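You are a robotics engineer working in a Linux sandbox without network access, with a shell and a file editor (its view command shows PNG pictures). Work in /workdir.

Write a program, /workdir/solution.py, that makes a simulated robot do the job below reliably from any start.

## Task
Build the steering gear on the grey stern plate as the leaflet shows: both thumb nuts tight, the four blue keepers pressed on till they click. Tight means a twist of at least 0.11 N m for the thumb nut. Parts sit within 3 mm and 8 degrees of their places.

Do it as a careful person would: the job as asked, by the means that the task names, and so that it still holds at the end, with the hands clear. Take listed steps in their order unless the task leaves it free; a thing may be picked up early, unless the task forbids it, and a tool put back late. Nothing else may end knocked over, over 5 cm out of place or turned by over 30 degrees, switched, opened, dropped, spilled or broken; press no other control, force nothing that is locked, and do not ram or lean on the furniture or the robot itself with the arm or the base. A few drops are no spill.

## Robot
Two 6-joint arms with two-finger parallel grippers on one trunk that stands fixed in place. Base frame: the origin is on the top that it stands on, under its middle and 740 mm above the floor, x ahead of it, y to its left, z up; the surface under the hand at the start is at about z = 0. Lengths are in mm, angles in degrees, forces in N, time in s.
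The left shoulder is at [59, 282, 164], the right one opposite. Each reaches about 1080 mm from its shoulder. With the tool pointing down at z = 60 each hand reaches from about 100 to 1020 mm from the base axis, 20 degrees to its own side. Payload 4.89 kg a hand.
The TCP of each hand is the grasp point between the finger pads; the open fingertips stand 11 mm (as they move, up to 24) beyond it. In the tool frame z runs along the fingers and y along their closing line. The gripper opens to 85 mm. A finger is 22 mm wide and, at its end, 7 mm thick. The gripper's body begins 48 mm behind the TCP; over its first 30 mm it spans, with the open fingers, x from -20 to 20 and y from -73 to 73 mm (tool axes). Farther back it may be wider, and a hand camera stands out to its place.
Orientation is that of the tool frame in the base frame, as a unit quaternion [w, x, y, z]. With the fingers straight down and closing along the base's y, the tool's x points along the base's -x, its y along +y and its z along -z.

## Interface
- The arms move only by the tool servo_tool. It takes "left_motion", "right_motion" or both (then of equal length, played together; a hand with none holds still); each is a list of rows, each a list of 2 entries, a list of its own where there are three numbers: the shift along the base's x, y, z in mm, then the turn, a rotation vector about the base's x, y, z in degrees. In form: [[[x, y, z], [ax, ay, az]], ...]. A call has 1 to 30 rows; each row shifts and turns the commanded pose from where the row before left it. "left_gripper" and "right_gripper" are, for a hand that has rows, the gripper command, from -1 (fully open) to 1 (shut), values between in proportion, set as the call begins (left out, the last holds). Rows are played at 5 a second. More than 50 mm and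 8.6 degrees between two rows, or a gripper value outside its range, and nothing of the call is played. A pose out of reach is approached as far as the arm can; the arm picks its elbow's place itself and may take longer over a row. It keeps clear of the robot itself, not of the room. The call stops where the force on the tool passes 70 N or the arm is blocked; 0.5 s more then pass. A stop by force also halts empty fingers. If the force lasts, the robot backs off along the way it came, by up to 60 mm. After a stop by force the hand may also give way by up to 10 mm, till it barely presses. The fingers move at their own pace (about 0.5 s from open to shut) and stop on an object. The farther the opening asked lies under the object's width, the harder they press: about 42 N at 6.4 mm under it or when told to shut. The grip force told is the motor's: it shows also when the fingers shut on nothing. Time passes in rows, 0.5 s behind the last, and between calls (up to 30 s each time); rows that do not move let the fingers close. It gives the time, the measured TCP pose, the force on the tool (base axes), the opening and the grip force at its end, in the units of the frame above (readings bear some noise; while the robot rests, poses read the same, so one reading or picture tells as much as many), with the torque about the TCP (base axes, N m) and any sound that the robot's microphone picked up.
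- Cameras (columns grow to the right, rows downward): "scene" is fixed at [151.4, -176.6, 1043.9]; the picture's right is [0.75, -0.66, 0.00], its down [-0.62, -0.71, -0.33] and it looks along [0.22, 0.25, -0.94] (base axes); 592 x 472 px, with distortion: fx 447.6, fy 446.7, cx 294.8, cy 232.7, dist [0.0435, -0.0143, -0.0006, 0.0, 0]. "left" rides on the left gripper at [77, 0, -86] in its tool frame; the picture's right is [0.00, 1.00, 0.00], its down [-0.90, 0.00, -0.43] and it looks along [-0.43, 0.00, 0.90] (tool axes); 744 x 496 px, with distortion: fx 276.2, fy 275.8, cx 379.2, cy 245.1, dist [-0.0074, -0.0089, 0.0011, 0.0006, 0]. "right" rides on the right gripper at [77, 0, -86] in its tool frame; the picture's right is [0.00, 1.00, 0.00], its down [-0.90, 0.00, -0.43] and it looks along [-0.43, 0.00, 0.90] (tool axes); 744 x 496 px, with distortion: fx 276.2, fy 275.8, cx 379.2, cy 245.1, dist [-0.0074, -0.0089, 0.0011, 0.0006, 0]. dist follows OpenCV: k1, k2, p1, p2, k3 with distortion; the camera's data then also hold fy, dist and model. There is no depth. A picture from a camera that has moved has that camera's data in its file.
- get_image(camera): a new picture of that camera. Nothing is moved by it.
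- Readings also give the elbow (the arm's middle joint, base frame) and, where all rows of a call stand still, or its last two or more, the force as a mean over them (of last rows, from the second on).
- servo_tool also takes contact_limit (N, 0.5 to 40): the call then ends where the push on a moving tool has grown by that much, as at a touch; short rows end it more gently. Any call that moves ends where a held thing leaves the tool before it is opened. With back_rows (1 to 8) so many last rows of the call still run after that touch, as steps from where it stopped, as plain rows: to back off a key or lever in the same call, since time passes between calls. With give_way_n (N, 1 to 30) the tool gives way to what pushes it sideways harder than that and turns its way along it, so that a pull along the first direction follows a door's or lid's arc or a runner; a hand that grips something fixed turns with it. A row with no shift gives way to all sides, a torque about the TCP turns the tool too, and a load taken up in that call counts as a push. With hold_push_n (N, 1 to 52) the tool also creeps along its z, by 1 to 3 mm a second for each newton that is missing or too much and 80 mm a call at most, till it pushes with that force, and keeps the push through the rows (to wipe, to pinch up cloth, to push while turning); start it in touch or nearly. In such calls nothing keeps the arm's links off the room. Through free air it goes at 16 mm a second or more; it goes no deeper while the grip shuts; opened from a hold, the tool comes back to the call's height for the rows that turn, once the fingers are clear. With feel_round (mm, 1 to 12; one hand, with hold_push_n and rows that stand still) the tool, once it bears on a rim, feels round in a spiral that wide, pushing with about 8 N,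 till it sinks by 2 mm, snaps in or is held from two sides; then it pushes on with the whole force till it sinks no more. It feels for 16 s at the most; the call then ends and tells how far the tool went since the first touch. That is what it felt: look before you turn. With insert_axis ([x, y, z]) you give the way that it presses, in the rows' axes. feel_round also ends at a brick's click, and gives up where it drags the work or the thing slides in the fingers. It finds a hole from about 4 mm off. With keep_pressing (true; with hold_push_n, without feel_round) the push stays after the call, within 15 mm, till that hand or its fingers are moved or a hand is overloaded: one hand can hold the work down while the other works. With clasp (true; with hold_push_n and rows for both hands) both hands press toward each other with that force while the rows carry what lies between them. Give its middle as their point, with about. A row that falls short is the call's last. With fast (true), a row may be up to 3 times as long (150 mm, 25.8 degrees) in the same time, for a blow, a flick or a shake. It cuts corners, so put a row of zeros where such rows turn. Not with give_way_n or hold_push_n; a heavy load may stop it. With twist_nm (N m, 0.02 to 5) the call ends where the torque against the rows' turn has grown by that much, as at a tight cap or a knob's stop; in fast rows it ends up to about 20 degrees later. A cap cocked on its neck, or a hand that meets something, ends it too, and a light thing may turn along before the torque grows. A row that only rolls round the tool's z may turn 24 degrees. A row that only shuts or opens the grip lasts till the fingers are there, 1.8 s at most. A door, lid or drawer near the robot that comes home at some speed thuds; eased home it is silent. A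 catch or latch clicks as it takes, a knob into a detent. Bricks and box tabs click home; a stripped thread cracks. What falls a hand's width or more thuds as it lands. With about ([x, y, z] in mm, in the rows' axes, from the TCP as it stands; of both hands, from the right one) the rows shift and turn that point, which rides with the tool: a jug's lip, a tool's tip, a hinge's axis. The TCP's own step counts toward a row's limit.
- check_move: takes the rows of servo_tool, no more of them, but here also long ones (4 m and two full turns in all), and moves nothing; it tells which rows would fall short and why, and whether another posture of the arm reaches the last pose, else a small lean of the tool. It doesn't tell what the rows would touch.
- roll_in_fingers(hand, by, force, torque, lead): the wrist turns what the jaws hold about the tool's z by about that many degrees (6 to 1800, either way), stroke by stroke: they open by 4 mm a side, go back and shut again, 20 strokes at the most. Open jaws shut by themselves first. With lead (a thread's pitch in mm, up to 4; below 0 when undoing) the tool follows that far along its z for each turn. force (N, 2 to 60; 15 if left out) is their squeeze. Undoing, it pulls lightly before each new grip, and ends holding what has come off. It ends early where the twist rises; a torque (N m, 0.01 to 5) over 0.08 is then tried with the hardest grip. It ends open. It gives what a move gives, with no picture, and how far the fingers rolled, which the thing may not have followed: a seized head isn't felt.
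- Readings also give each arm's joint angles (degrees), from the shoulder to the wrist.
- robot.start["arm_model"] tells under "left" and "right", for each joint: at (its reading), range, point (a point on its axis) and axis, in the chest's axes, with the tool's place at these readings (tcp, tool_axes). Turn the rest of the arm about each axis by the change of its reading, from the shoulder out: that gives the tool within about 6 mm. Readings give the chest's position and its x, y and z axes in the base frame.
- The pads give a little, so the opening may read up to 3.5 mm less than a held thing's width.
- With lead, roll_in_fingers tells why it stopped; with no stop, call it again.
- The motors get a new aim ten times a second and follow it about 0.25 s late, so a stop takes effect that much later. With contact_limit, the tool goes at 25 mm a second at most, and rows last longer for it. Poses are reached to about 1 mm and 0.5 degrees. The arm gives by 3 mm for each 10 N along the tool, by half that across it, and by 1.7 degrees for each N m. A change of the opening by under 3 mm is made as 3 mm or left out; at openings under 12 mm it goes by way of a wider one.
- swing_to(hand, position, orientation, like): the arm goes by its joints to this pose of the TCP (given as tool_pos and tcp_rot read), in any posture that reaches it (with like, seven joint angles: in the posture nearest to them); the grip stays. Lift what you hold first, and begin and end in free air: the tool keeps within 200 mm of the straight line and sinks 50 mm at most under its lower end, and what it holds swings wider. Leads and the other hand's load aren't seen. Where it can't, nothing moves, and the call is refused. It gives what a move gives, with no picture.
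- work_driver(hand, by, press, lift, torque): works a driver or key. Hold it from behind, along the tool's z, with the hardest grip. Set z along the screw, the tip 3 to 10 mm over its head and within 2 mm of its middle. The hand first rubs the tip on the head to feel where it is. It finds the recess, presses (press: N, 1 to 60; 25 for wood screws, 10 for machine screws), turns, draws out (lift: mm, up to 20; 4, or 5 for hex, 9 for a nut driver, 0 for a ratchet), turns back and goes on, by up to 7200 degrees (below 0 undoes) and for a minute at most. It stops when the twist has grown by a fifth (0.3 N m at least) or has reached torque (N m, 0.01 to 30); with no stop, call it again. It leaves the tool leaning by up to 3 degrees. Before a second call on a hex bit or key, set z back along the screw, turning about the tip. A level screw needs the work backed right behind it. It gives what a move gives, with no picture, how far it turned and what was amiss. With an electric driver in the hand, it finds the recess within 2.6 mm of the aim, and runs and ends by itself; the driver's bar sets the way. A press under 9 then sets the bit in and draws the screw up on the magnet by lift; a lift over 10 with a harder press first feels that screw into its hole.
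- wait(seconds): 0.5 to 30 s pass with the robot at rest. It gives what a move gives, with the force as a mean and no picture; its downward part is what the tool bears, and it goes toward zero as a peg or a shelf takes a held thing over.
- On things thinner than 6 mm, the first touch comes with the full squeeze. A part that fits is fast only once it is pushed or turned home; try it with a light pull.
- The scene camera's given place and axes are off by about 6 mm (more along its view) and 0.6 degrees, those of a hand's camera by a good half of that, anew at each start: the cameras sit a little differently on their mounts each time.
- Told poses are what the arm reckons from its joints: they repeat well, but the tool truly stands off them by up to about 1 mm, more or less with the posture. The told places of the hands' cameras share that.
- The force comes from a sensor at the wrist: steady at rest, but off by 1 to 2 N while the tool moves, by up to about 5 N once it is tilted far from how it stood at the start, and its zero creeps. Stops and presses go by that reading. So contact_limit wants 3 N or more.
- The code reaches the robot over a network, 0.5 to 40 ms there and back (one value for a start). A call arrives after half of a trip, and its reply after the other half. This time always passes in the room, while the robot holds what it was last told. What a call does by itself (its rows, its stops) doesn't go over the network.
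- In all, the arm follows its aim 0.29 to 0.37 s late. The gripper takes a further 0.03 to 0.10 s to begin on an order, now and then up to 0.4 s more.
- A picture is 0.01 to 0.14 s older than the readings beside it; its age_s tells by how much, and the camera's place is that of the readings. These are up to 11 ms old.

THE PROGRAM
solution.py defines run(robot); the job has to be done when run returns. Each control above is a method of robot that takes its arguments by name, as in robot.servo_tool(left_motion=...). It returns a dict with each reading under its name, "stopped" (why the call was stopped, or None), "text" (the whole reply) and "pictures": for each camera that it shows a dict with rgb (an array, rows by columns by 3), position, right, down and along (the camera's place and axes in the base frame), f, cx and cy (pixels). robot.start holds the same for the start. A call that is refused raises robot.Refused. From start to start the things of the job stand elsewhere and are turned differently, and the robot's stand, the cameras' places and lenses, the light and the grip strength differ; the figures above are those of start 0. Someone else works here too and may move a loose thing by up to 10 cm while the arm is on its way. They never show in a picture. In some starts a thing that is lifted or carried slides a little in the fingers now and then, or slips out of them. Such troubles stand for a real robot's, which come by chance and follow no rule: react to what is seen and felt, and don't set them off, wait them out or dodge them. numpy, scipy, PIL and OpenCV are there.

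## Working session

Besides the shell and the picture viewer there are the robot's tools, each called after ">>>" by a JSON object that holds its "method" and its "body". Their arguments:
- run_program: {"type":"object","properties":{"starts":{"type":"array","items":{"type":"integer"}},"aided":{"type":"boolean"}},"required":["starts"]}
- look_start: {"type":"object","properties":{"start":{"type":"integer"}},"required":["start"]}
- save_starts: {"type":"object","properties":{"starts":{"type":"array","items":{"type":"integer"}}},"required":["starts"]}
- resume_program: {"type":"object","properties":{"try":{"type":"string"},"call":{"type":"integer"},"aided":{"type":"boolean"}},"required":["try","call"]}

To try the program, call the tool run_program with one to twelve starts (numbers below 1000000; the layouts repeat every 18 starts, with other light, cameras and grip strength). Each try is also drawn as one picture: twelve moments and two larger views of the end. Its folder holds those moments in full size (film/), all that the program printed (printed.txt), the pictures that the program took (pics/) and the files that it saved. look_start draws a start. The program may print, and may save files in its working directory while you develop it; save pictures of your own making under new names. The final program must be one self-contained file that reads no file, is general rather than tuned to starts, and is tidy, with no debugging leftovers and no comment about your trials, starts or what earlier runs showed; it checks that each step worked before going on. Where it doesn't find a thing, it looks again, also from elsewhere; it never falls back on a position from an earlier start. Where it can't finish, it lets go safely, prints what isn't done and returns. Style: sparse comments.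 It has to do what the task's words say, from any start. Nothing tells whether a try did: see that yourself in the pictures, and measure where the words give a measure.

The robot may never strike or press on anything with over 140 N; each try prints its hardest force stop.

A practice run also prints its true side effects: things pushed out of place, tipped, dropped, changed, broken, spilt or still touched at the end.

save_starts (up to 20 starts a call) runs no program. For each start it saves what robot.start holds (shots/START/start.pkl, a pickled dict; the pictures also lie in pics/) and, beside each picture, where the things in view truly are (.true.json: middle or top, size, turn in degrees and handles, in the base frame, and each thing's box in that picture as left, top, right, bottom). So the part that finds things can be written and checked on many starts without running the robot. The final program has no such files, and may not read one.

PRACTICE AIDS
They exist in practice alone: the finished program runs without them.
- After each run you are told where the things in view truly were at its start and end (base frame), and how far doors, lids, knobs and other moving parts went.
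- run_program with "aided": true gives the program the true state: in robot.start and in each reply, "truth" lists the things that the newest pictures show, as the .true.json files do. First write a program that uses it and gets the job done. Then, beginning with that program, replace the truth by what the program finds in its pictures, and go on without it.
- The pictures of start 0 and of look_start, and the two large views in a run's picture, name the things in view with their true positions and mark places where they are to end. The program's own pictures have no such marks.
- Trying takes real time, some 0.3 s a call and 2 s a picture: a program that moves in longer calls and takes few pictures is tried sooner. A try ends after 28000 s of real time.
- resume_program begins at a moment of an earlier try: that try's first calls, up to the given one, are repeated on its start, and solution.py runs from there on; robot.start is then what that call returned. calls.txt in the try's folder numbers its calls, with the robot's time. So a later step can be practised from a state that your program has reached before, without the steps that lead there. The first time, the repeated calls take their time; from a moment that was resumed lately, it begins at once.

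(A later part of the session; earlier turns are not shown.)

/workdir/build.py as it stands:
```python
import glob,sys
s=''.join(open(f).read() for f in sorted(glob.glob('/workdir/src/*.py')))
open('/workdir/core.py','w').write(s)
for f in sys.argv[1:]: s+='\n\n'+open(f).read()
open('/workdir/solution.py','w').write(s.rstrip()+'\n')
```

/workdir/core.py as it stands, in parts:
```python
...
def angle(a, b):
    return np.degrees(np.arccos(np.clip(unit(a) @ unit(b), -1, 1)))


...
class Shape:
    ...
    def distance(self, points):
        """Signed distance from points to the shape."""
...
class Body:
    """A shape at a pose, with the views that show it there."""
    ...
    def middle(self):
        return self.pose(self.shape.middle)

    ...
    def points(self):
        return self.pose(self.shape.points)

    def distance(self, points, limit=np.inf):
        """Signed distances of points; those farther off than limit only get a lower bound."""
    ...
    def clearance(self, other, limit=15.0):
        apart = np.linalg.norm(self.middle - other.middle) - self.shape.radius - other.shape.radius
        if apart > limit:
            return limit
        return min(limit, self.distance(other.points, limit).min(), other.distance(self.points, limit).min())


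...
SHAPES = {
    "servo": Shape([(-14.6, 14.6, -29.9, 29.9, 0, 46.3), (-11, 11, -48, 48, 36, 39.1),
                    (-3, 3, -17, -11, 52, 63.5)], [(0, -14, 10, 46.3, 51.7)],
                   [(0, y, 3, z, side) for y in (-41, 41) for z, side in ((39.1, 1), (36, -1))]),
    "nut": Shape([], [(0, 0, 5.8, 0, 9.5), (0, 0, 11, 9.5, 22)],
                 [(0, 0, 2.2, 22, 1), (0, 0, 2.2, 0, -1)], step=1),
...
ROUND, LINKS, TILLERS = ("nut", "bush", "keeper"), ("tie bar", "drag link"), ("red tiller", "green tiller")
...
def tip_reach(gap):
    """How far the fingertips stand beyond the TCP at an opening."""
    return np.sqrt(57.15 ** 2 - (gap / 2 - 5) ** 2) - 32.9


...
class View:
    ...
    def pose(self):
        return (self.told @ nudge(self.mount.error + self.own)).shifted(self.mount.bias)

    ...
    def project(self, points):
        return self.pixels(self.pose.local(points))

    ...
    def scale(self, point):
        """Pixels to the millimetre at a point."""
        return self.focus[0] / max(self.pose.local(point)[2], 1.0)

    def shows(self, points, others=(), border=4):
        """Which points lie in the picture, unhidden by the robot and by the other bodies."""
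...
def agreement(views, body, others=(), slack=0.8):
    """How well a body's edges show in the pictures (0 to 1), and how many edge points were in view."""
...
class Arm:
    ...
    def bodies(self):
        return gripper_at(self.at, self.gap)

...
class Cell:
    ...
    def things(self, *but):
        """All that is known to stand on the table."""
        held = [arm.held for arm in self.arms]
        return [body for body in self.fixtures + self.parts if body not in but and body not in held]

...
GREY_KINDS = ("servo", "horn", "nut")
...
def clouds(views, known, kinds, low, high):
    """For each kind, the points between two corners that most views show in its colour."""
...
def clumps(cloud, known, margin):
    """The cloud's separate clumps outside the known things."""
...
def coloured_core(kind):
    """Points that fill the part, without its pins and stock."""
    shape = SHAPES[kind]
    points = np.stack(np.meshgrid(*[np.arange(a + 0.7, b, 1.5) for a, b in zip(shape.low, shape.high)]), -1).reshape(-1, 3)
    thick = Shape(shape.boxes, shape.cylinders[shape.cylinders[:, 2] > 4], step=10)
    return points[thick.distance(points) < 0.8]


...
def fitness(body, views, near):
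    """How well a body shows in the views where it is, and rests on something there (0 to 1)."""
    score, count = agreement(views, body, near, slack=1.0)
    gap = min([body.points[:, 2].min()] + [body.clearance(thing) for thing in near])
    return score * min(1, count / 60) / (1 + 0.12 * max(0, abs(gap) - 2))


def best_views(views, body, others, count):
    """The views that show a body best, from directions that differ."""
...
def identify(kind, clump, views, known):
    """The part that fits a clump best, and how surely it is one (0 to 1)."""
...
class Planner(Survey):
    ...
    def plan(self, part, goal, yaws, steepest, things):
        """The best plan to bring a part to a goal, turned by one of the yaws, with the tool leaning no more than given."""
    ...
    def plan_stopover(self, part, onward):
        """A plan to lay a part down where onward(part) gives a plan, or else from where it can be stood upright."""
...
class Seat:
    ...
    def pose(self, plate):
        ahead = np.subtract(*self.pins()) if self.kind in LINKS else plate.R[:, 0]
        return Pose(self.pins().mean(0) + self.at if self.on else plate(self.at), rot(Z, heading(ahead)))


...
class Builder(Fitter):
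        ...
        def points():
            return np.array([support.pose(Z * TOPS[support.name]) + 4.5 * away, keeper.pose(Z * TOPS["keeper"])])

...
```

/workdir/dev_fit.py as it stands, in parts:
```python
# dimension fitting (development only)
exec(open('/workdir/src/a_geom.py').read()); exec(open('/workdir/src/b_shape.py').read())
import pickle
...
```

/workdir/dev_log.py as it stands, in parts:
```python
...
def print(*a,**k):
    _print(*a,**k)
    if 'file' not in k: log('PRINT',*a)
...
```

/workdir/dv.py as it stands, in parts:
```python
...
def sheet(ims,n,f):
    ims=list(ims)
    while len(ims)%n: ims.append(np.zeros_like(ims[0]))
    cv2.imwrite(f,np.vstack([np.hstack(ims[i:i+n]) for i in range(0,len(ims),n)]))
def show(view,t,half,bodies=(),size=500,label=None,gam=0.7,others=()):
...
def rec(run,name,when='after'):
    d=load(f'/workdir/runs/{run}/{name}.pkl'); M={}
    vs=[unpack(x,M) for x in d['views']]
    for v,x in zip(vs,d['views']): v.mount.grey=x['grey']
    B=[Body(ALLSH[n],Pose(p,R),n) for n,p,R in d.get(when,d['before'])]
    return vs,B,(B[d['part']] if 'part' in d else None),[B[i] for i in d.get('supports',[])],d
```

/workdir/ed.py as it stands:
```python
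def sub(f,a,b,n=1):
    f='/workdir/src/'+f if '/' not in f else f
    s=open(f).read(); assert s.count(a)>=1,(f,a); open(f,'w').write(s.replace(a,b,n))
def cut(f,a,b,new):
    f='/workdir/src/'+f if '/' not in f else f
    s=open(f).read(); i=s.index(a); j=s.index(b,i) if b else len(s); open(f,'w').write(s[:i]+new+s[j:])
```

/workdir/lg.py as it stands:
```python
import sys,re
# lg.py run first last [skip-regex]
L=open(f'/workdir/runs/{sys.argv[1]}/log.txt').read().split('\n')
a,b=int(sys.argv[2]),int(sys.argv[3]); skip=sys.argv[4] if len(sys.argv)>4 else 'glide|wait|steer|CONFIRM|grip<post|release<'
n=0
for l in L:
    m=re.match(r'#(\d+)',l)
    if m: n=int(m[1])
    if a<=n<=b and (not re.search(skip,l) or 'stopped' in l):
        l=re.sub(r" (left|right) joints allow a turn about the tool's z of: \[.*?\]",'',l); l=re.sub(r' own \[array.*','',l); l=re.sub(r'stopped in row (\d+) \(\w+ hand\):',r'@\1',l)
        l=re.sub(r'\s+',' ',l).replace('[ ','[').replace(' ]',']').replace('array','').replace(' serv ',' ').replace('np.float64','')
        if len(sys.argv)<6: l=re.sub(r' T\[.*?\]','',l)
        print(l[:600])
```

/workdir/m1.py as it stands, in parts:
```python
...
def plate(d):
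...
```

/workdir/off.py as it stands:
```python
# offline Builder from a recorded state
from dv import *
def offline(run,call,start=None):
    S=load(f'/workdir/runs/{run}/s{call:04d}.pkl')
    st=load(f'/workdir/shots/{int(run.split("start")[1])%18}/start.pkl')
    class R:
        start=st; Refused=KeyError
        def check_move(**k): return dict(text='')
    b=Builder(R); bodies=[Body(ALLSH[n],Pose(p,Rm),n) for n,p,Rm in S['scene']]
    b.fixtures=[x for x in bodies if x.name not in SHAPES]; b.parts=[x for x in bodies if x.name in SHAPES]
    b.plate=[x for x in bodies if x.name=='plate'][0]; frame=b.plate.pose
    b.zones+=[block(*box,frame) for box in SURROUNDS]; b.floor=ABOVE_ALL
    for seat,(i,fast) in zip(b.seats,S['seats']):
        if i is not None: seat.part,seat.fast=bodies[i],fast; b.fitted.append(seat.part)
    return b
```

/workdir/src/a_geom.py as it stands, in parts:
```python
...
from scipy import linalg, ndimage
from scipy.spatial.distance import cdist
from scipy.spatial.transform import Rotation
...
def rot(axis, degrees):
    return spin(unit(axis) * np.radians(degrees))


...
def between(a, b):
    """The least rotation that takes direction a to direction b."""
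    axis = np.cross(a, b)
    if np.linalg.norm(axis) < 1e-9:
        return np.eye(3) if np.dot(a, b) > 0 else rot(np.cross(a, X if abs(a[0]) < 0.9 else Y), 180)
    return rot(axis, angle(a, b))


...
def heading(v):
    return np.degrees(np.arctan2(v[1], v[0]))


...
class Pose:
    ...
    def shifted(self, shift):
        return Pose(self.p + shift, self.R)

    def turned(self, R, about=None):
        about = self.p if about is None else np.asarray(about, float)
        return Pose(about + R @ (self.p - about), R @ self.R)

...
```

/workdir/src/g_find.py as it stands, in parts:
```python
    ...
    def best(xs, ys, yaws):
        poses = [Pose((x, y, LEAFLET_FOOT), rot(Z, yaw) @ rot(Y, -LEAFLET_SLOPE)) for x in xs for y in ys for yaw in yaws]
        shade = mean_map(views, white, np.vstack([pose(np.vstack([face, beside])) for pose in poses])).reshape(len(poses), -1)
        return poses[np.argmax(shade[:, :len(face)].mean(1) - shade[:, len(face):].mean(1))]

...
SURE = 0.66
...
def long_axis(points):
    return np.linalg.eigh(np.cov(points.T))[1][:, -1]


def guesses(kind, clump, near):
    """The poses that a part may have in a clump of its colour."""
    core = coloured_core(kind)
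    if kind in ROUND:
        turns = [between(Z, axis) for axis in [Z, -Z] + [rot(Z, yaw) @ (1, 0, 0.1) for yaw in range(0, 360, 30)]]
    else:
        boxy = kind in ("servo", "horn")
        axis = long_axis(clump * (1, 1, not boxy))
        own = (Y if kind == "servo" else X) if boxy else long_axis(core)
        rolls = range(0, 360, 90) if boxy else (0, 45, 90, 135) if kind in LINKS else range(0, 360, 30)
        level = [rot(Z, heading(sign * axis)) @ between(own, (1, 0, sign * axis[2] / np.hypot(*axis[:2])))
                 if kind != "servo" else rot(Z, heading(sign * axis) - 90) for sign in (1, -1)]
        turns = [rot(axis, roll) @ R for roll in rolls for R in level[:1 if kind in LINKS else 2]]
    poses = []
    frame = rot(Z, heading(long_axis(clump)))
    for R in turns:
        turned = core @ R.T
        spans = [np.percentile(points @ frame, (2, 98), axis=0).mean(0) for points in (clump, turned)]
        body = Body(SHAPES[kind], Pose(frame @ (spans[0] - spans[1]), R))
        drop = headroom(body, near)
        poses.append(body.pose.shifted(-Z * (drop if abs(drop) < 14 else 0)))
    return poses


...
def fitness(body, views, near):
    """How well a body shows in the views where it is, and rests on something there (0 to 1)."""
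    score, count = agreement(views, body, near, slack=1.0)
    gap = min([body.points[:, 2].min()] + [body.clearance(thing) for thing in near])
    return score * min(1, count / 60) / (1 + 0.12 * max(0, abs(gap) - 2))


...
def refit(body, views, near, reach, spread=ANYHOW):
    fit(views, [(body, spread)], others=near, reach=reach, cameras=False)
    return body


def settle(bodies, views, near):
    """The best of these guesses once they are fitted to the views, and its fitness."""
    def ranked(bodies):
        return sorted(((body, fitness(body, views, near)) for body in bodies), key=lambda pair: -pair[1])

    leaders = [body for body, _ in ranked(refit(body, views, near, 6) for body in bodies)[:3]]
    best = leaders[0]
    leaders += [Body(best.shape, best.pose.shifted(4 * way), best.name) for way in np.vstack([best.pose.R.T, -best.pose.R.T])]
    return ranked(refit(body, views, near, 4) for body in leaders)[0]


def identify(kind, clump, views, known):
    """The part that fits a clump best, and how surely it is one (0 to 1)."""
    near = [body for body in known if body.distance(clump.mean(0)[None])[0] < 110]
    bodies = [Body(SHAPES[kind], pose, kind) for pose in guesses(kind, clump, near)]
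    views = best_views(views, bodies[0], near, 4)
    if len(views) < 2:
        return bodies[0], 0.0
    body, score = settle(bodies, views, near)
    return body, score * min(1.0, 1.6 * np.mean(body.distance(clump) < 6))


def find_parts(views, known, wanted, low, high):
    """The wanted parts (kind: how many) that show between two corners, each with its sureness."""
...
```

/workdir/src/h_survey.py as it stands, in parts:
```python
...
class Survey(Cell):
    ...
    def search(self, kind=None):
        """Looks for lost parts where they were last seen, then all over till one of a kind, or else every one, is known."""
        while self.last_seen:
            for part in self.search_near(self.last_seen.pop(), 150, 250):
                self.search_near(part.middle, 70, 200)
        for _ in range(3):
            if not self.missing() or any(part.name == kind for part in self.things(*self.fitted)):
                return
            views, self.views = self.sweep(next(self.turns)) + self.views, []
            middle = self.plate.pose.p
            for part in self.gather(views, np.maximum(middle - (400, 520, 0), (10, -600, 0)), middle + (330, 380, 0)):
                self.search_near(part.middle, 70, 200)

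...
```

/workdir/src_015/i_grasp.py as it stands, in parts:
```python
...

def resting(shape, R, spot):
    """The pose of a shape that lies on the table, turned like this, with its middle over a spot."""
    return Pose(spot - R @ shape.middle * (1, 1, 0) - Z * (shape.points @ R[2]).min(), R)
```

```bash
cd /workdir; grep -n "FIND\|PRINT\|PICK" runs/022_start10/log.txt | sed 's/array//g; s/  */ /g' | cut -c1-260 | head -30; ls runs/022_start10/f*.pkl | tr '\n' ' '; cat dv.py
```

```text
58:FIND 22 {'drag link': 1, 'tie bar': 1, 'red tiller': 1, 'green tiller': 1, 'servo': 1, 'bush': 2, 'keeper': 4, 'horn': 1, 'nut': 2} [('drag', 0.85, ([85., 0., 15.]), 4), ('tie ', 0.91, ([120., 35., 14.]), 12), ('red ', 0.74, ([-64., 188., 11.]), 91), ('gree
69:FIND 4 {'servo': 1} [('serv', 0.81, ([ -92., -435., 31.]), 0)]
71:PICK servo at [ -91.64 -434.55 -1.09] right lean 10/10 score 0.95 tip [-0. -1.17 26.39] to [-100. 40. 12.] cpu 63
88:PRINT Trouble while trying to fit the servo: the right arm didn't arrive: stopped in row 9 (right hand): the held thing left the tool; the commanded pose is now the measured one
105:FIND 4 {'servo': 1} []
136:FIND 12 {'servo': 1} [('serv', 0.57, ([-187., -448., 15.]), 90)]
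151:FIND 4 {'servo': 1} []
176:FIND 12 {'servo': 1} []
201:FIND 12 {'servo': 1} []
202:PRINT Trouble while trying to fit the servo: no servo is in sight
234:FIND 12 {'servo': 1} []
259:FIND 12 {'servo': 1} []
287:FIND 12 {'servo': 1} []
288:PRINT Trouble while trying to fit the servo: no servo is in sight
318:FIND 12 {'servo': 1} []
343:FIND 12 {'servo': 1} []
370:FIND 12 {'servo': 1} []
371:PRINT Trouble while trying to fit the servo: no servo is in sight
401:FIND 12 {'servo': 1} []
429:FIND 12 {'servo': 1} [('serv', 0.56, ([-187., -448., 15.]), 90)]
443:FIND 4 {'servo': 1} []
468:FIND 12 {'servo': 1} []
469:PRINT Trouble while trying to fit the servo: no servo is in sight
499:FIND 12 {'servo': 1} []
525:FIND 12 {'servo': 1} []
552:FIND 12 {'servo': 1} []
553:PRINT Trouble while trying to fit the servo: no servo is in sight
558:PRINT Not done: a servo isn't fitted; a nut isn't fitted; a nut isn't fitted; a bush isn't fitted; a bush isn't fitted; a red tiller isn't fitted; a green tiller isn't fitted; a horn isn't fitted; a tie bar isn't fitted; a drag link isn't fitted; a keeper 
runs/022_start10/f01.pkl runs/022_start10/f04.pkl runs/022_start10/f05.pkl runs/022_start10/f06.pkl runs/022_start10/f07.pkl runs/022_start10/f08.pkl runs/022_start10/f09.pkl runs/022_start10/f10.pkl runs/022_start10/f11.pkl runs/022_start10/f12.pkl runs/022_start10/f13.pkl runs/022_start10/f14.pkl runs/022_start10/f15.pkl runs/022_start10/f16.pkl runs/022_start10/f17.pkl runs/022_start10/f18.pkl runs/022_start10/f19.pkl # development helpers on top of core
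from core import *
import pickle,glob,json,time
np.set_printoptions(precision=2,suppress=True,linewidth=200)
def load(f): return pickle.load(open(f,'rb'))
def mkview(pic,mount,gap=85.3):
    v=View(pic,mount); v.blockers=gripper_at(v.told@CAMERA.inv(),gap)[:2]; return v
def sheet(ims,n,f):
    ims=list(ims)
    while len(ims)%n: ims.append(np.zeros_like(ims[0]))
    cv2.imwrite(f,np.vstack([np.hstack(ims[i:i+n]) for i in range(0,len(ims),n)]))
def show(view,t,half,bodies=(),size=500,label=None,gam=0.7,others=()):
    u=view.project(np.array(t,float)); h=half*view.scale(np.array(t,float)); s=size/(2*h)
    M=np.array([[s,0,size/2-u[0]*s],[0,s,size/2-u[1]*s]])
    im=cv2.warpAffine(view.rgb[...,::-1],M,(size,size),flags=cv2.INTER_CUBIC)
    im=np.ascontiguousarray((255*(im/255.)**gam).astype(np.uint8))
    for b in bodies:
        _,uv,_=view.outline(b,[o for o in list(bodies)+list(others) if o is not b])
        for q in uv@M[:,:2].T+M[:,2]: cv2.circle(im,tuple(int(round(x*16)) for x in q),14,(255,0,255),-1,cv2.LINE_AA,4)
    if label: cv2.putText(im,label,(5,20),0,0.6,(0,0,255),2)
    return im
def whole(view,bodies=(),k=1,label=None,gam=0.7):
    im=cv2.resize(view.rgb[...,::-1],None,fx=k,fy=k,interpolation=cv2.INTER_CUBIC)
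    im=np.ascontiguousarray((255*(im/255.)**gam).astype(np.uint8))
    for b in bodies:
        _,uv,_=view.outline(b,[o for o in bodies if o is not b])
        for q in (uv+0.5)*k-0.5: cv2.circle(im,tuple(int(round(x*16)) for x in q),8,(255,0,255),-1,cv2.LINE_AA,4)
    if label: cv2.putText(im,label,(5,20),0,0.6,(0,0,255),2)
    return im
def tri(pairs):
    A=np.zeros((3,3));b=np.zeros(3)
    for v,u in pairs:
        d=v.rays([u])[0]; M=np.eye(3)-np.outer(d,d); A+=M; b+=M@v.pose.p
    return np.linalg.solve(A,b)
def unpack(d,mounts):
    m=mounts.setdefault(d['side'],Mount()); m.error[:]=d['error']; m.bias[:]=d['bias']
    R=d['told'][1]
    pic=dict(position=d['told'][0],right=R[:,0],down=R[:,1],along=R[:,2],f=d['focus'][0],fy=d['focus'][1],cx=d['centre'][0],cy=d['centre'][1],dist=d['dist'],rgb=d['jpg'])
    (p,R,g),(p2,R2,g2)=d['hands']
    v=View(pic,m,gripper_at(Pose(p,R),g)[:2]+gripper_at(Pose(p2,R2),g2),d['balls']); v.own=d['own'].copy(); v.side=d['side']; return v
SURV={int(f.split('start')[1].split('/')[0])%18:f for f in sorted(glob.glob('/workdir/runs/0[01][019]_start*/survey.pkl'))}
def survey(L):
    d=load(SURV[L]); M={}
    out={k:[unpack(x,M) for x in d[k]] for k in ('over','cal','sweep')}
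    out['plate']=P=Pose(*d['plate']); lf=Body(LEAFLET_FACE,Pose(d['leaflet'][0]*(1,1,0)+(0,0,5),rot(Z,heading(d['leaflet'][1][:,0]))@rot(Y,-LEAFLET_SLOPE)))
    fit(out['over']+out['sweep'],[(lf,spreads(8,8,0.5,0.1,0.1,2))],reach=14,cameras=False); out['leaflet']=lf.pose
    out['fixtures']=[Body(PLATE,P,'plate'),Body(STANDS,P,'stands'),Body(RACK,P,'rack'),Body(LEAFLET,out['leaflet'],'leaflet'),Body(Shape([(-70,45,-45,45,100,215)],[(0,0,53,0,100),(60,420,92,0,60),(60,-420,92,0,60)],step=20),Pose(),'trunk')]
    for side,m in M.items(): m.grey=plate_grey([v for v in out['cal'] if v.side==side],out['fixtures'][0])
    return out
NAMES={'steering servo':'servo','rudder bush':'bush','servo horn':'horn','thumb nut':'nut','link keeper':'keeper','red tiller':'red tiller','green tiller':'green tiller','tie bar':'tie bar','drag link':'drag link'}
def truth(L):
    seen={}
    for f in glob.glob(f'/workdir/shots/{L}/pics/*.true.json'):
        for t in json.load(open(f))['things']:
            if t['name'] in NAMES: seen[(t['name'],tuple(t['centre']))]=dict(t,kind=NAMES[t['name']])
    return list(seen.values())
ALLSH=dict(SHAPES,plate=PLATE,stands=STANDS,rack=RACK,leaflet=LEAFLET,trunk=TRUNK)
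def rec(run,name,when='after'):
    d=load(f'/workdir/runs/{run}/{name}.pkl'); M={}
    vs=[unpack(x,M) for x in d['views']]
    for v,x in zip(vs,d['views']): v.mount.grey=x['grey']
    B=[Body(ALLSH[n],Pose(p,R),n) for n,p,R in d.get(when,d['before'])]
    return vs,B,(B[d['part']] if 'part' in d else None),[B[i] for i in d.get('supports',[])],d
```

```bash
cd /workdir && cat > t29.py <<'E'
from dv import *
import sys
run,n=sys.argv[1:3]; t=np.array(eval(sys.argv[3]),float); kind=sys.argv[4]
vs,B,_,_,d=rec(run,n,'before')
cl=clouds(vs,B,[kind],d['low'],d['high'])[kind]
print(len(cl),[(len(c),c.mean(0).round(),np.ptp(c,axis=0)) for c in clumps(cl,B,3.5)], len(coloured_core(kind))/8*1.5+60)
ims=[]
for v in vs:
    if v.shows(t)[0]:
        im=show(v,t,90,size=400); u=v.project(t); s=400/(180*v.scale(t))
        for q in (v.project(cl)-u)*s+200: cv2.circle(im,tuple(int(x) for x in q),1,(255,0,255),-1)
        ims+=[show(v,t,90,size=400),im]
sheet(ims[:8],4,'v/a.png')
E
OMP_NUM_THREADS=1 python3 t29.py 022_start10 f04 "(182,-377,15)" servo | cut -c1-400; python3 lg.py 022_start10 100 200 'xx' | grep -B12 -A3 "left the tool" | head -40 | cut -c1-250
```

```text
791 [(790, array([ 210., -377.,   35.]), array([33., 66., 69.]))] 4910.0625
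#164 198s r wait take<pick p[-72.69 -436.98 136.95] F[-1. 0.5 -0.4] g38.4/0.0 
CONFIRM horn 0.00/0 d0.0 *serv 0.74/319 d1.0
#166 199s r glide<take p[-83.12 -435.38 79.77] F[-0.2 0.8 0.1] g38.4/0.1 
#167 200s r wait take<pick p[-83.32 -435.28 79.77] F[-0.5 0.4 0.1] g38.4/0.0 
CONFIRM horn 0.00/0 d0.0 *serv 0.81/336 d0.7
#169 201s r glide<take p[-84.63 -435.68 75.48] F[-0.5 0.2 0.1] g38.4/0.1 
#170 203s r feel<take p[-88.18 -435.23 52.58] F[-0.9 0.9 0.5] g38.4/0.1 
#171 205s r feel<take p[-88.69 -434.73 48.19] F[-0.4 0.2 0.2] g38.4/0.0 
#172 206s r grip<take p[-88.59 -434.83 48.29] F[-0.5 0.5 0.2] g30.1/31.0 
#173 207s r glide<pick p[-89.28 -434.54 54.19] F[-0.2 0.8 -1.7] g30.1/30.7 
#174 208s r glide<pick p[-89.32 -434.91 84.39] F[-0.6 1. -1.4] g30.1/31.4 
#176 211s l glide<follow p[107.53 216.69 340.67] F[-0.2 0.3 -0.5] g85.1/0.0 
#178 213s r glide<follow p[-16.99 -332.97 219.67] F[-1.9 1. -0.7] g0.0/25.0 @9 the held thing left the tool heard: thud
PRINT Trouble while trying to fit the servo: the right arm didn't arrive: @9 the held thing left the tool; the commanded pose is now the measured one
#179 214s l wait withdraw<recover p[107.03 216.08 340.97] F[-0.3 0.2 -0.5] g85.1/0.0 
#180 215s l withdraw<recover p[107.03 216.08 340.97] F[-0.1 0. -0.6] g85.1/0.1 
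#181 216s r wait withdraw<recover p[-16.99 -333.07 219.67] F[-1.2 1. -0.7] g0.0/25.0 
```

View /workdir/v/a.png

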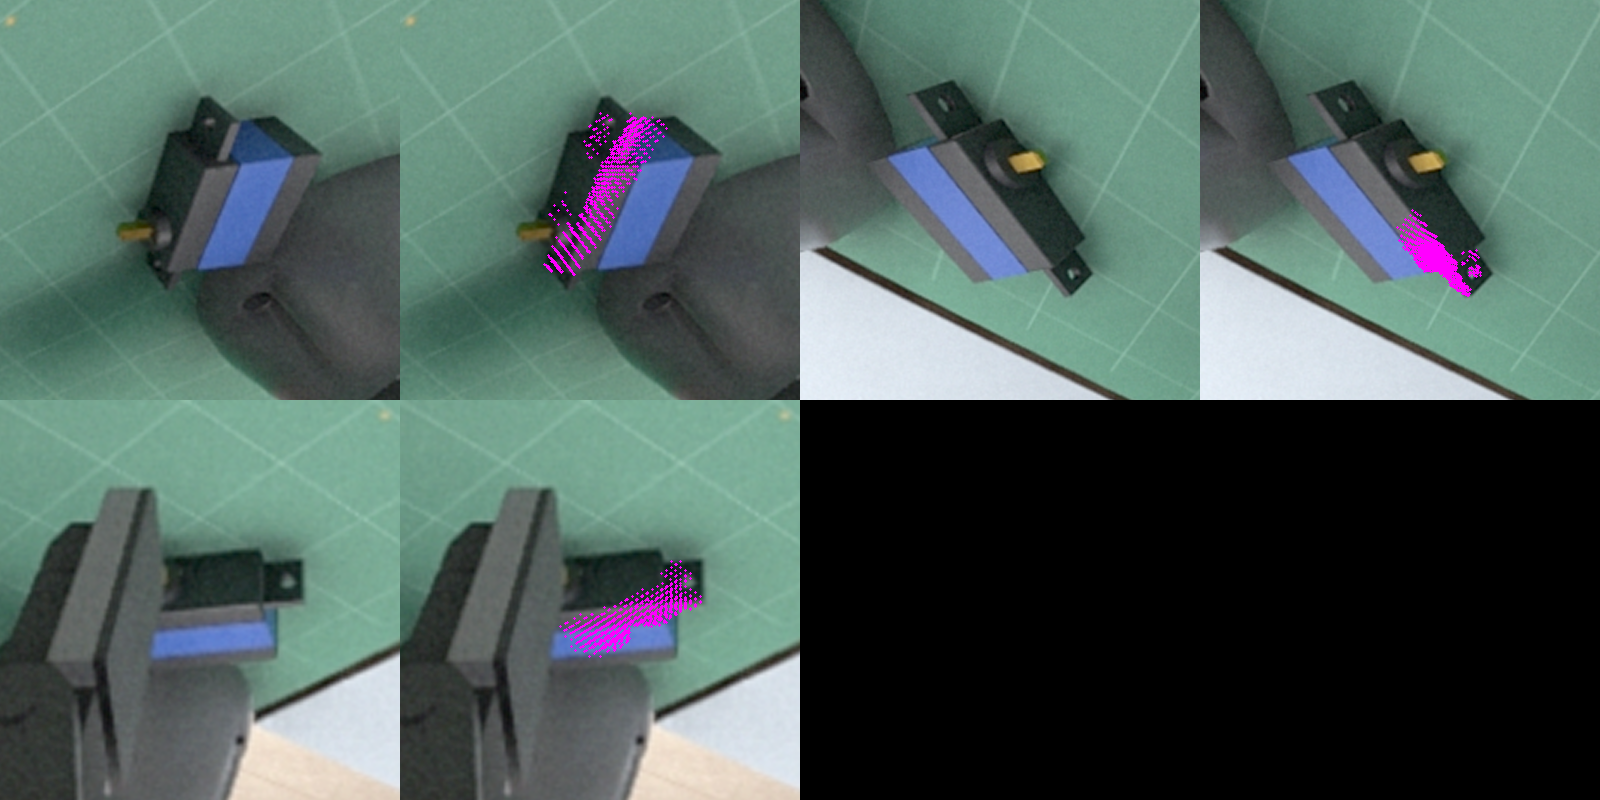

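```bash
cd /workdir && OMP_NUM_THREADS=1 python3 t29.py 022_start10 f05 "(182,-377,15)" servo | cut -c1-400; cat > t30.py <<'E'
from dv import *
import sys
run,n=sys.argv[1:3]; kind=sys.argv[3]
vs,B,_,_,d=rec(run,n,'before')
cl=clouds(vs,B,[kind],d['low'],d['high'])[kind]
ims=[]
for c in clumps(cl,B,3.5 if kind in GREY_KINDS else 0):
    if len(c)<int(sys.argv[4]): continue
    b,s=identify(kind,c,vs,B); bv=best_views(vs,b,B,4)
    near=[x for x in B if x.distance(c.mean(0)[None])[0]<110]
    print(len(c),c.mean(0).round(),round(s,2),b.middle.round(),round(angle(b.pose.R[:,2],Z)),agreement(bv,b,near,1.0),round(fitness(b,bv,near),2),np.mean(b.distance(c)<6).round(2),[(x.name,round(b.clearance(x),1)) for x in near])
    ims+=[show(v,b.middle,70,[b],size=400,others=near) for v in bv]
if ims: sheet(ims[:8],4,'v/b.png')
E
OMP_NUM_THREADS=1 python3 t30.py 022_start10 f05 servo 300 | cut -c1-300;  OMP_NUM_THREADS=1 python3 t30.py 022_start10 f06 servo 300 | cut -c1-300; ls runs/022_start10/f0*
```

```text
3091 [(3058, array([ 180., -380.,   28.]), array([78., 78., 90.])), (20, array([ 158., -379.,    3.]), array([24., 27.,  9.]))] 4910.0625
3058 [ 180. -380.   28.] 0.32 [ 178. -381.   31.] 176 (np.float64(0.31799133254166245), 1233) 0.32 0.64 [('trunk', np.float64(6.7))]
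2429 [ 173. -362.   33.] 0.26 [ 182. -366.   37.] 86 (np.float64(0.31646867863314454), 1716) 0.32 0.51 [('trunk', np.float64(-0.4))]
376 [ 178. -404.   29.] 0.27 [ 176. -402.   36.] 174 (np.float64(0.2745334134458969), 1067) 0.27 0.94 [('trunk', np.float64(1.0))]
1104 [312. 439.  54.] 0.15 [307. 444.  43.] 178 (np.float64(0.3173608769359624), 977) 0.15 0.89 []
runs/022_start10/f01.pkl
runs/022_start10/f04.pkl
runs/022_start10/f05.pkl
runs/022_start10/f06.pkl
runs/022_start10/f07.pkl
runs/022_start10/f08.pkl
runs/022_start10/f09.pkl
```

View /workdir/v/b.png

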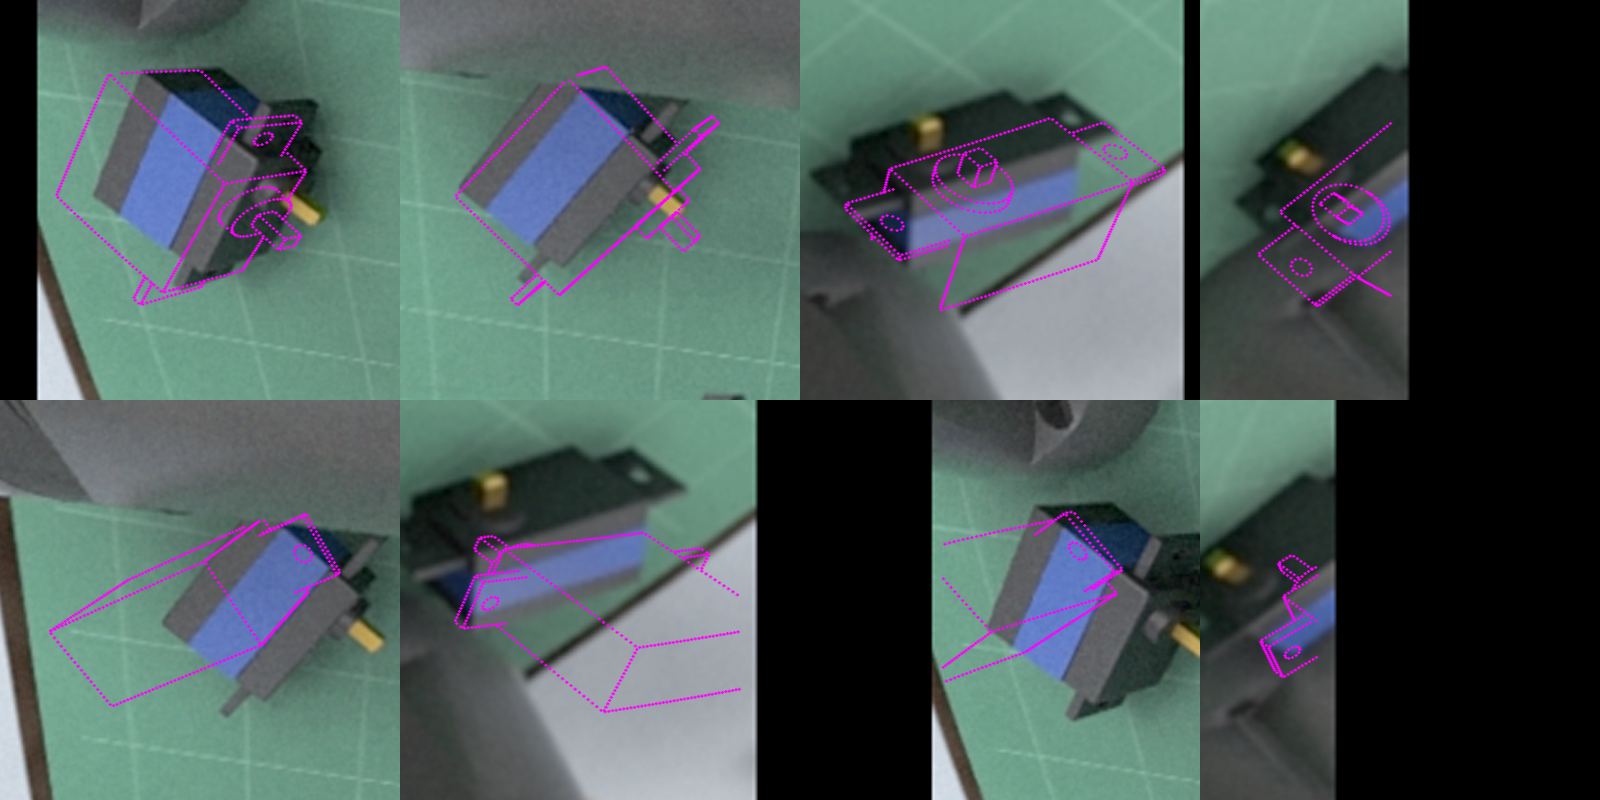

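```bash
cd /workdir && python3 - <<'E'
from ed import *
sub('g_find.py','''def guesses(kind, clump, near):
    """The poses that a part may have in a clump of its colour."""
    core = coloured_core(kind)
    if kind in ROUND:''','''def resting(shape, R, spot):
    """The pose of a shape that lies on the table, turned like this, with its middle over a spot."""
    return Pose(spot - R @ shape.middle * (1, 1, 0) - Z * (shape.points @ R[2]).min(), R)


def servo_guesses(clump, near):
    """The poses, upright or on a side, in which the servo fills a clump best."""
    shape, core, tree = SHAPES["servo"], coloured_core("servo")[::131], cKDTree(clump)
    shifts = np.array(list(itertools.product(range(-24, 25, 4), range(-24, 25, 4), (0,))))
    middle, poses = clump.mean(0) * (1, 1, 0), []
    levels = (0, 12) if any(body.name in ("plate", "rack") and body.distance(clump).min() < 8 for body in near) else (0,)
    for level, roll in itertools.product(levels, (0, 90, -90)):
        found = []
        for yaw in range(0, 180, 10):
            pose = resting(shape, rot(Z, yaw) @ rot(Y, roll), middle + Z * level)
            gaps = np.minimum(tree.query(pose(core) + shifts[:, None], distance_upper_bound=9)[0], 9).mean(1)
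            found.append((gaps.min(), pose.shifted(shifts[gaps.argmin()])))
        for _, pose in sorted(found, key=lambda pair: pair[0])[:2]:
            poses += [pose, pose.turned(rot(Z, 180), pose(Z * 23))]
    return poses


def guesses(kind, clump, near):
    """The poses that a part may have in a clump of its colour."""
    core = coloured_core(kind)
    if kind == "servo":
        return servo_guesses(clump, near)
    if kind in ROUND:''')
sub('g_find.py','''        boxy = kind in ("servo", "horn")
        axis = long_axis(clump * (1, 1, not boxy))
        own = (Y if kind == "servo" else X) if boxy else long_axis(core)
''','''        boxy = kind == "horn"
        axis = long_axis(clump * (1, 1, not boxy))
        own = X if boxy else long_axis(core)
''')
sub('g_find.py','''        level = [rot(Z, heading(sign * axis)) @ between(own, (1, 0, sign * axis[2] / np.hypot(*axis[:2])))
                 if kind != "servo" else rot(Z, heading(sign * axis) - 90) for sign in (1, -1)]
''','''        level = [rot(Z, heading(sign * axis)) @ between(own, (1, 0, sign * axis[2] / np.hypot(*axis[:2]))) for sign in (1, -1)]
''')
cut('i_grasp.py','\n\ndef resting(',None,'')
sub('a_geom.py','from scipy.spatial.distance','from scipy.spatial import cKDTree\nfrom scipy.spatial.distance')
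sub('g_find.py','''    leaders = [body for body, _ in ranked(refit(body, views, near, 6) for body in bodies)[:3]]''','''    reach = 14 if bodies[0].name == "servo" else 6
    leaders = [body for body, _ in ranked(refit(body, views, near, reach) for body in bodies)[:3]]''')
E
tail -5 src/i_grasp.py; python3 build.py; export OMP_NUM_THREADS=1; time (for n in f04 f05 f06 f07 f08 f09 f10 f11; do echo $n; python3 t30.py 022_start10 $n servo 700 | sed 's/np.float64//g' | cut -c1-300; done)
```

```text
                    if second:
                        plans.append((first.score + 2 * second.score, first))
                if plans:
                    return max(plans, key=lambda pair: pair[0])[1]
        return None
f04
790 [ 210. -377.   35.] 0.28 [ 208. -379.   20.] 99 ((0.28463821996295824), 1330) 0.28 0.64 [('trunk', 15.0)]
f05
3058 [ 180. -380.   28.] 0.51 [ 183. -377.   15.] 90 ((0.6760195789700677), 1547) 0.51 0.72 [('trunk', (-4.8))]
f06
2429 [ 173. -362.   33.] 0.43 [ 185. -373.   17.] 89 ((0.4257213873653835), 1697) 0.43 0.63 [('trunk', (0.9))]
1104 [312. 439.  54.] 0.43 [289. 438.  38.] 12 ((0.4301966501156137), 1212) 0.43 0.62 []
f07
1546 [ 183. -369.   24.] 0.54 [ 183. -377.   16.] 89 ((0.7383060006739953), 1712) 0.54 0.81 [('trunk', (-5.1))]
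f08
f09
1723 [ 183. -368.   25.] 0.36 [ 177. -383.   15.] 94 ((0.3617403357092608), 1023) 0.36 0.76 [('trunk', (3.7))]
f10
2102 [ 181. -374.   20.] 0.56 [ 182. -377.   15.] 90 ((0.7360267813133161), 1550) 0.53 0.88 [('trunk', (-5.2))]
801 [272. 439.  43.] 0.32 [279. 418.  26.] 113 ((0.32665619977944704), 1496) 0.32 0.74 []
f11
2439 [ 174. -363.   32.] 0.37 [ 187. -371.   20.] 90 ((0.40655364094772267), 1679) 0.37 0.66 [('trunk', (4.3))]
1086 [312. 439.  55.] 0.43 [289. 437.  39.] 14 ((0.4365890750740391), 1161) 0.44 0.62 []
real	1m9.817s
user	1m8.719s
sys	0m1.180s
```

```bash
cd /workdir && python3 - <<'E'
from ed import *
sub('g_find.py','''    gap = min([body.points[:, 2].min()] + [body.clearance(thing) for thing in near])
''','''    gaps = [max(body.clearance(thing), 0 if thing.name in ("trunk", "leaflet") else -15) for thing in near]
    gap = min([body.points[:, 2].min(), *gaps])
''')
cut('g_find.py','    reach = 14 if','\n\ndef identify','''    leaders = [body for body, _ in ranked(refit(body, views, near, 14 if body.name == "servo" else 6) for body in bodies)[:3]]
    best, score = leaders[0], 0.0
    for _ in range(3):
        ways = np.vstack([best.pose.R.T, -best.pose.R.T])
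        leaders += [Body(best.shape, best.pose.shifted(4 * way), best.name) for way in ways]
        before, (best, score) = score, ranked(refit(body, views, near, 4) for body in leaders)[0]
        if score > SURE or score < max(0.35, before + 0.02):
            break
        leaders = [best]
    return best, score
''')
E
python3 build.py; export OMP_NUM_THREADS=1; time (for n in f05 f06 f07 f09 f10 f11 f12 f13; do echo $n; python3 t30.py 022_start10 $n servo 1200 | sed 's/np.float64//g' | cut -c1-300; done);  python3 t30.py 022_start10 f06 servo 1200 >/dev/null
```

```text
f05
3058 [ 180. -380.   28.] 0.68 [ 183. -377.   15.] 90 ((0.6760195789700677), 1547) 0.68 0.72 [('trunk', (-4.8))]
f06
2429 [ 173. -362.   33.] 0.71 [ 182. -376.   16.] 90 ((0.714721169738915), 1685) 0.71 0.62 [('trunk', (-5.5))]
f07
1546 [ 183. -369.   24.] 0.74 [ 183. -377.   16.] 89 ((0.7383060006739953), 1712) 0.74 0.81 [('trunk', (-5.1))]
f09
1723 [ 183. -368.   25.] 0.36 [ 178. -383.   15.] 94 ((0.356074465512247), 1074) 0.36 0.78 [('trunk', (4.0))]
f10
2102 [ 181. -374.   20.] 0.77 [ 182. -377.   15.] 90 ((0.7360267813133161), 1550) 0.74 0.88 [('trunk', (-5.2))]
f11
2439 [ 174. -363.   32.] 0.6 [ 182. -376.   16.] 90 ((0.5994865434888681), 1520) 0.6 0.63 [('trunk', (-5.4))]
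f12
1591 [ 185. -370.   24.] 0.74 [ 182. -377.   16.] 90 ((0.739011684320312), 1716) 0.74 0.81 [('trunk', (-5.3))]
f13
real	1m25.569s
user	1m24.216s
sys	0m1.476s
```

View /workdir/v/b.png

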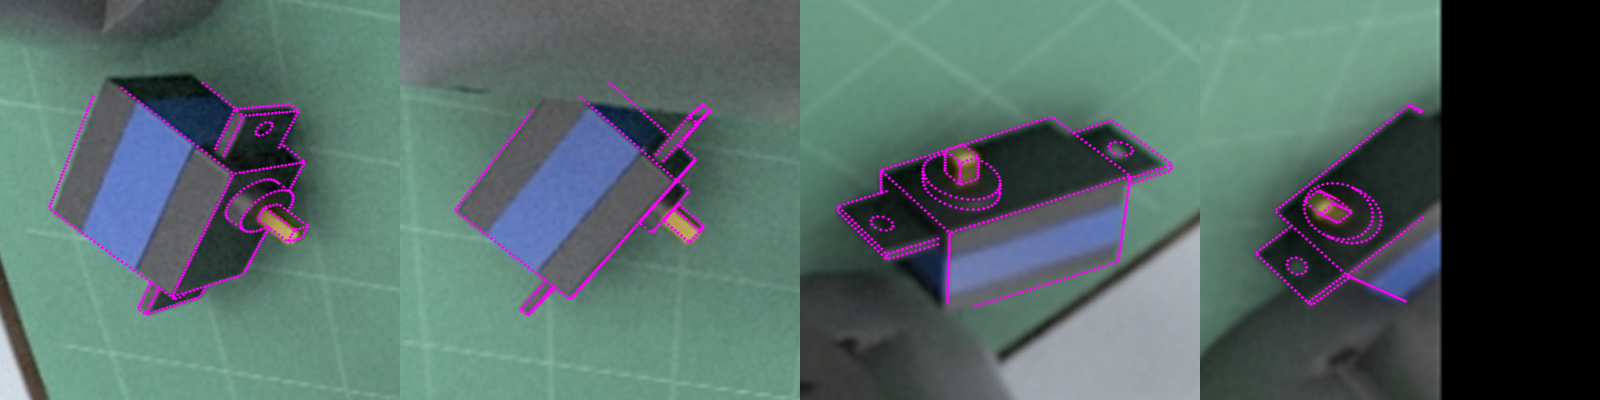

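```bash
cd /workdir && python3 - <<'E'
from ed import *
sub('g_find.py','''    body, score = settle(bodies, views, near)
''','''    body, score = settle(bodies, views, near)
    if kind == "servo" and score > 0.45:
        body, score = settle([body, Body(body.shape, body.pose @ Pose(R=rot(Z, 180)), kind)], views, near)
''')
sub('h_survey.py','self.last_seen.pop(), 150, 250','self.last_seen.pop(), 200, 260')
E
python3 build.py; ls runs/022_start10/s*.pkl | head -4; cat > t31.py <<'E'
from off import *
import glob
call=int(sorted(glob.glob('runs/022_start10/s*.pkl'))[1][-8:-4])
b=offline('022_start10',call)
vs,B,_,_,d=rec('022_start10','f07','before')
(part,s),=find_parts(vs,B,{'servo':1},d['low'],d['high']); print(s,part.middle)
b.parts.append(part); seat=b.seats[0]; goal=seat.pose(b.plate.pose)
def onward(body): return b.plan(body,goal,seat.yaws,seat.steepest,b.things(part))
t=time.time(); print(onward(part)); p=b.plan_stopover(part,onward); print(time.time()-t)
if p:
    a,c=part.pose@p.tool,p.goal@p.tool
    print(p.arm.side,p.width,p.score,angle(a.R[:,2],-Z),angle(c.R[:,2],-Z),p.goal.p,p.goal.R[:,2],p.tool((0,0,tip_reach(p.width))))
E
OMP_NUM_THREADS=1 python3 t31.py | tail
```

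```text
runs/022_start10/s0159.pkl
runs/022_start10/s0185.pkl
runs/022_start10/s0433.pkl
runs/022_start10/s0672.pkl
0.7487728098780112 [ 182.49 -376.8    15.62]
None
2.63765811920166
```

```bash
cd /workdir && grep -n "PRINT\|REVIEW\|STEP centre\|STEP fit the tie\|FIND" runs/022_start16/log.txt | sed 's/array//g; s/  */ /g' | cut -c1-700 | tail -22
```

```text
91:FIND 4 {'servo': 1} [('serv', 0.86, ([103., 106., 31.]), 0)]
475:PRINT Trouble while trying to fit the horn: the right arm didn't arrive: stopped in row 3 (right hand): the held thing left the tool; the commanded pose is now the measured one
502:REVIEW r43 4 ser 0.78 [-99.8 39.9 12.4] nut 0.80 [-99.9 -1.1 52.1] nut 0.75 [-100. 80.9 52.1] bus 0.80 [ 0.1 48.9 36.4] bus 0.83 [ -0.2 -49.8 37. ] red 0.84 [ 0.6 49.4 63.8] y-0.8 t0.5 gre 0.85 [ -0.1 -50.2 63.9] y-0.1 t1.9
513:FIND 4 {'horn': 1} [('horn', 0.81, ([ 108., -292., 8.]), 1)]
554:STEP fit the tie bar call 675 t 1014.3 cpu 118
938:STEP centre the linkage call 1104 t 1563.6 cpu 157
944:REVIEW r88 0 ser 0.00 [-98.8 39.4 12.3] nut 0.00 [-99.9 -1.1 52.1] nut 0.00 [-100. 80.9 52.1] bus 0.00 [ 0.1 48.9 36.4] bus 0.00 [ -0.2 -49.8 37. ] red 0.00 [ 0. 49.9 63.9] y2.9 t2.1 gre 0.00 [ -1.2 -50.1 64.7] y1.0 t3.7 hor 0.00 [-99.3 25.6 64.3] y-0.2 t0.8 kee 0.00 [-40.2 48.3 73.7] kee 0.00 [-41.6 -50.9 72.5] kee 0.00 [-71.7 -51.4 70.4] kee 0.00 [-68.8 25.5 74.3]
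945:PRINT Trouble while trying to centre the linkage: the gear doesn't stand amidships
951:REVIEW r89 0 ser 0.00 [-98.8 39.4 12.3] nut 0.00 [-99.9 -1.1 52.1] nut 0.00 [-100. 80.9 52.1] bus 0.00 [ 0.1 48.9 36.4] bus 0.00 [ -0.2 -49.8 37. ] red 0.00 [ 0. 49.9 63.9] y2.9 t2.1 gre 0.00 [ -1.2 -50.1 64.7] y1.0 t3.7 hor 0.00 [-99.3 25.6 64.3] y-0.2 t0.8 kee 0.00 [-40.2 48.3 73.7] kee 0.00 [-41.6 -50.9 72.5] kee 0.00 [-71.7 -51.4 70.4] kee 0.00 [-68.8 25.5 74.3]
952:STEP fit the tie bar call 1116 t 1612.5 cpu 245
953:FIND 0 {'drag link': 1, 'tie bar': 1} []
954:FIND 0 {'drag link': 1, 'tie bar': 1} []
955:FIND 0 {'drag link': 1, 'tie bar': 1} []
956:FIND 0 {'drag link': 1, 'tie bar': 1} []
957:FIND 0 {'drag link': 1, 'tie bar': 1} []
958:PRINT Trouble while trying to fit the tie bar: no tie bar is in sight
973:REVIEW r95 4 ser 0.82 [-98.7 39.5 12.1] nut 0.77 [-100. -0.9 51.9] nut 0.76 [-100. 81. 51.7] bus 0.77 [ 0. 48.9 36.7] bus 0.78 [ -0.5 -49.8 36.5] red 0.84 [ 0.3 49.3 63.1] y0.3 t0.5 gre 0.77 [ -1.1 -50.1 63.9] y1.2 t2.6 hor 0.78 [-99. 25.4 64.1] y0.1 t0.7 tie 0.81 [-40.9 -1. 67.9] kee 0.90 [-40. 49. 73.8] kee 0.87 [-41.4 -51.1 72.3] kee 0.87 [-71.3 -51.3 70.9] kee 0.91 [-69. 25.5 74.2]
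999:FIND 12 {'drag link': 1} [('drag', 0.91, ([-70., -14., 70.]), 3)]
1000:STEP centre the linkage call 1187 t 1730.4 cpu 777
1011:REVIEW r96 4 ser 0.78 [-98.8 39.5 12.3] nut 0.78 [-100. -1.3 52.1] nut 0.75 [-100.3 81. 51.9] bus 0.79 [ 0.1 48.8 36.7] bus 0.76 [ -1. -49.7 37. ] red 0.81 [-0.2 49.3 64. ] y0.8 t0.6 gre 0.81 [ -1.1 -50. 64.1] y1.3 t3.2 hor 0.78 [-99.1 25.4 64.1] y-0.2 t0.8 tie 0.80 [-41.1 -1.1 68.1] dra 0.89 [-69.9 -13. 67.8] kee 0.91 [-40.2 48.7 73.9] kee 0.84 [-41.4 -51.4 72.8] kee 0.89 [-71.5 -51.7 71. ] kee 0.92 [-69.1 25.4 74.4]
1037:REVIEW r99 4 ser 0.80 [-98.8 39.7 12.3] nut 0.76 [-100.1 -1.3 52.2] nut 0.75 [-100.2 81. 51.9] bus 0.81 [ 0.1 48.8 36.5] bus 0.77 [ -1.1 -49.6 37.3] red 0.84 [-0.2 49.2 63.9] y0.0 t0.7 gre 0.81 [ -1.1 -50. 64.1] y0.3 t3.4 hor 0.78 [-99.7 25.6 64.4] y-0.4 t1.4 tie 0.81 [-40.9 -0.6 68.1] dra 0.88 [-70.1 -12.4 67.7] kee 0.91 [-40.1 49.2 74. ] kee 0.85 [-41.6 -50.4 72.6] kee 0.89 [-71.5 -50.4 71. ] kee 0.91 [-69.4 25.4 74.3]
1043:PRINT The steering gear is built.
```

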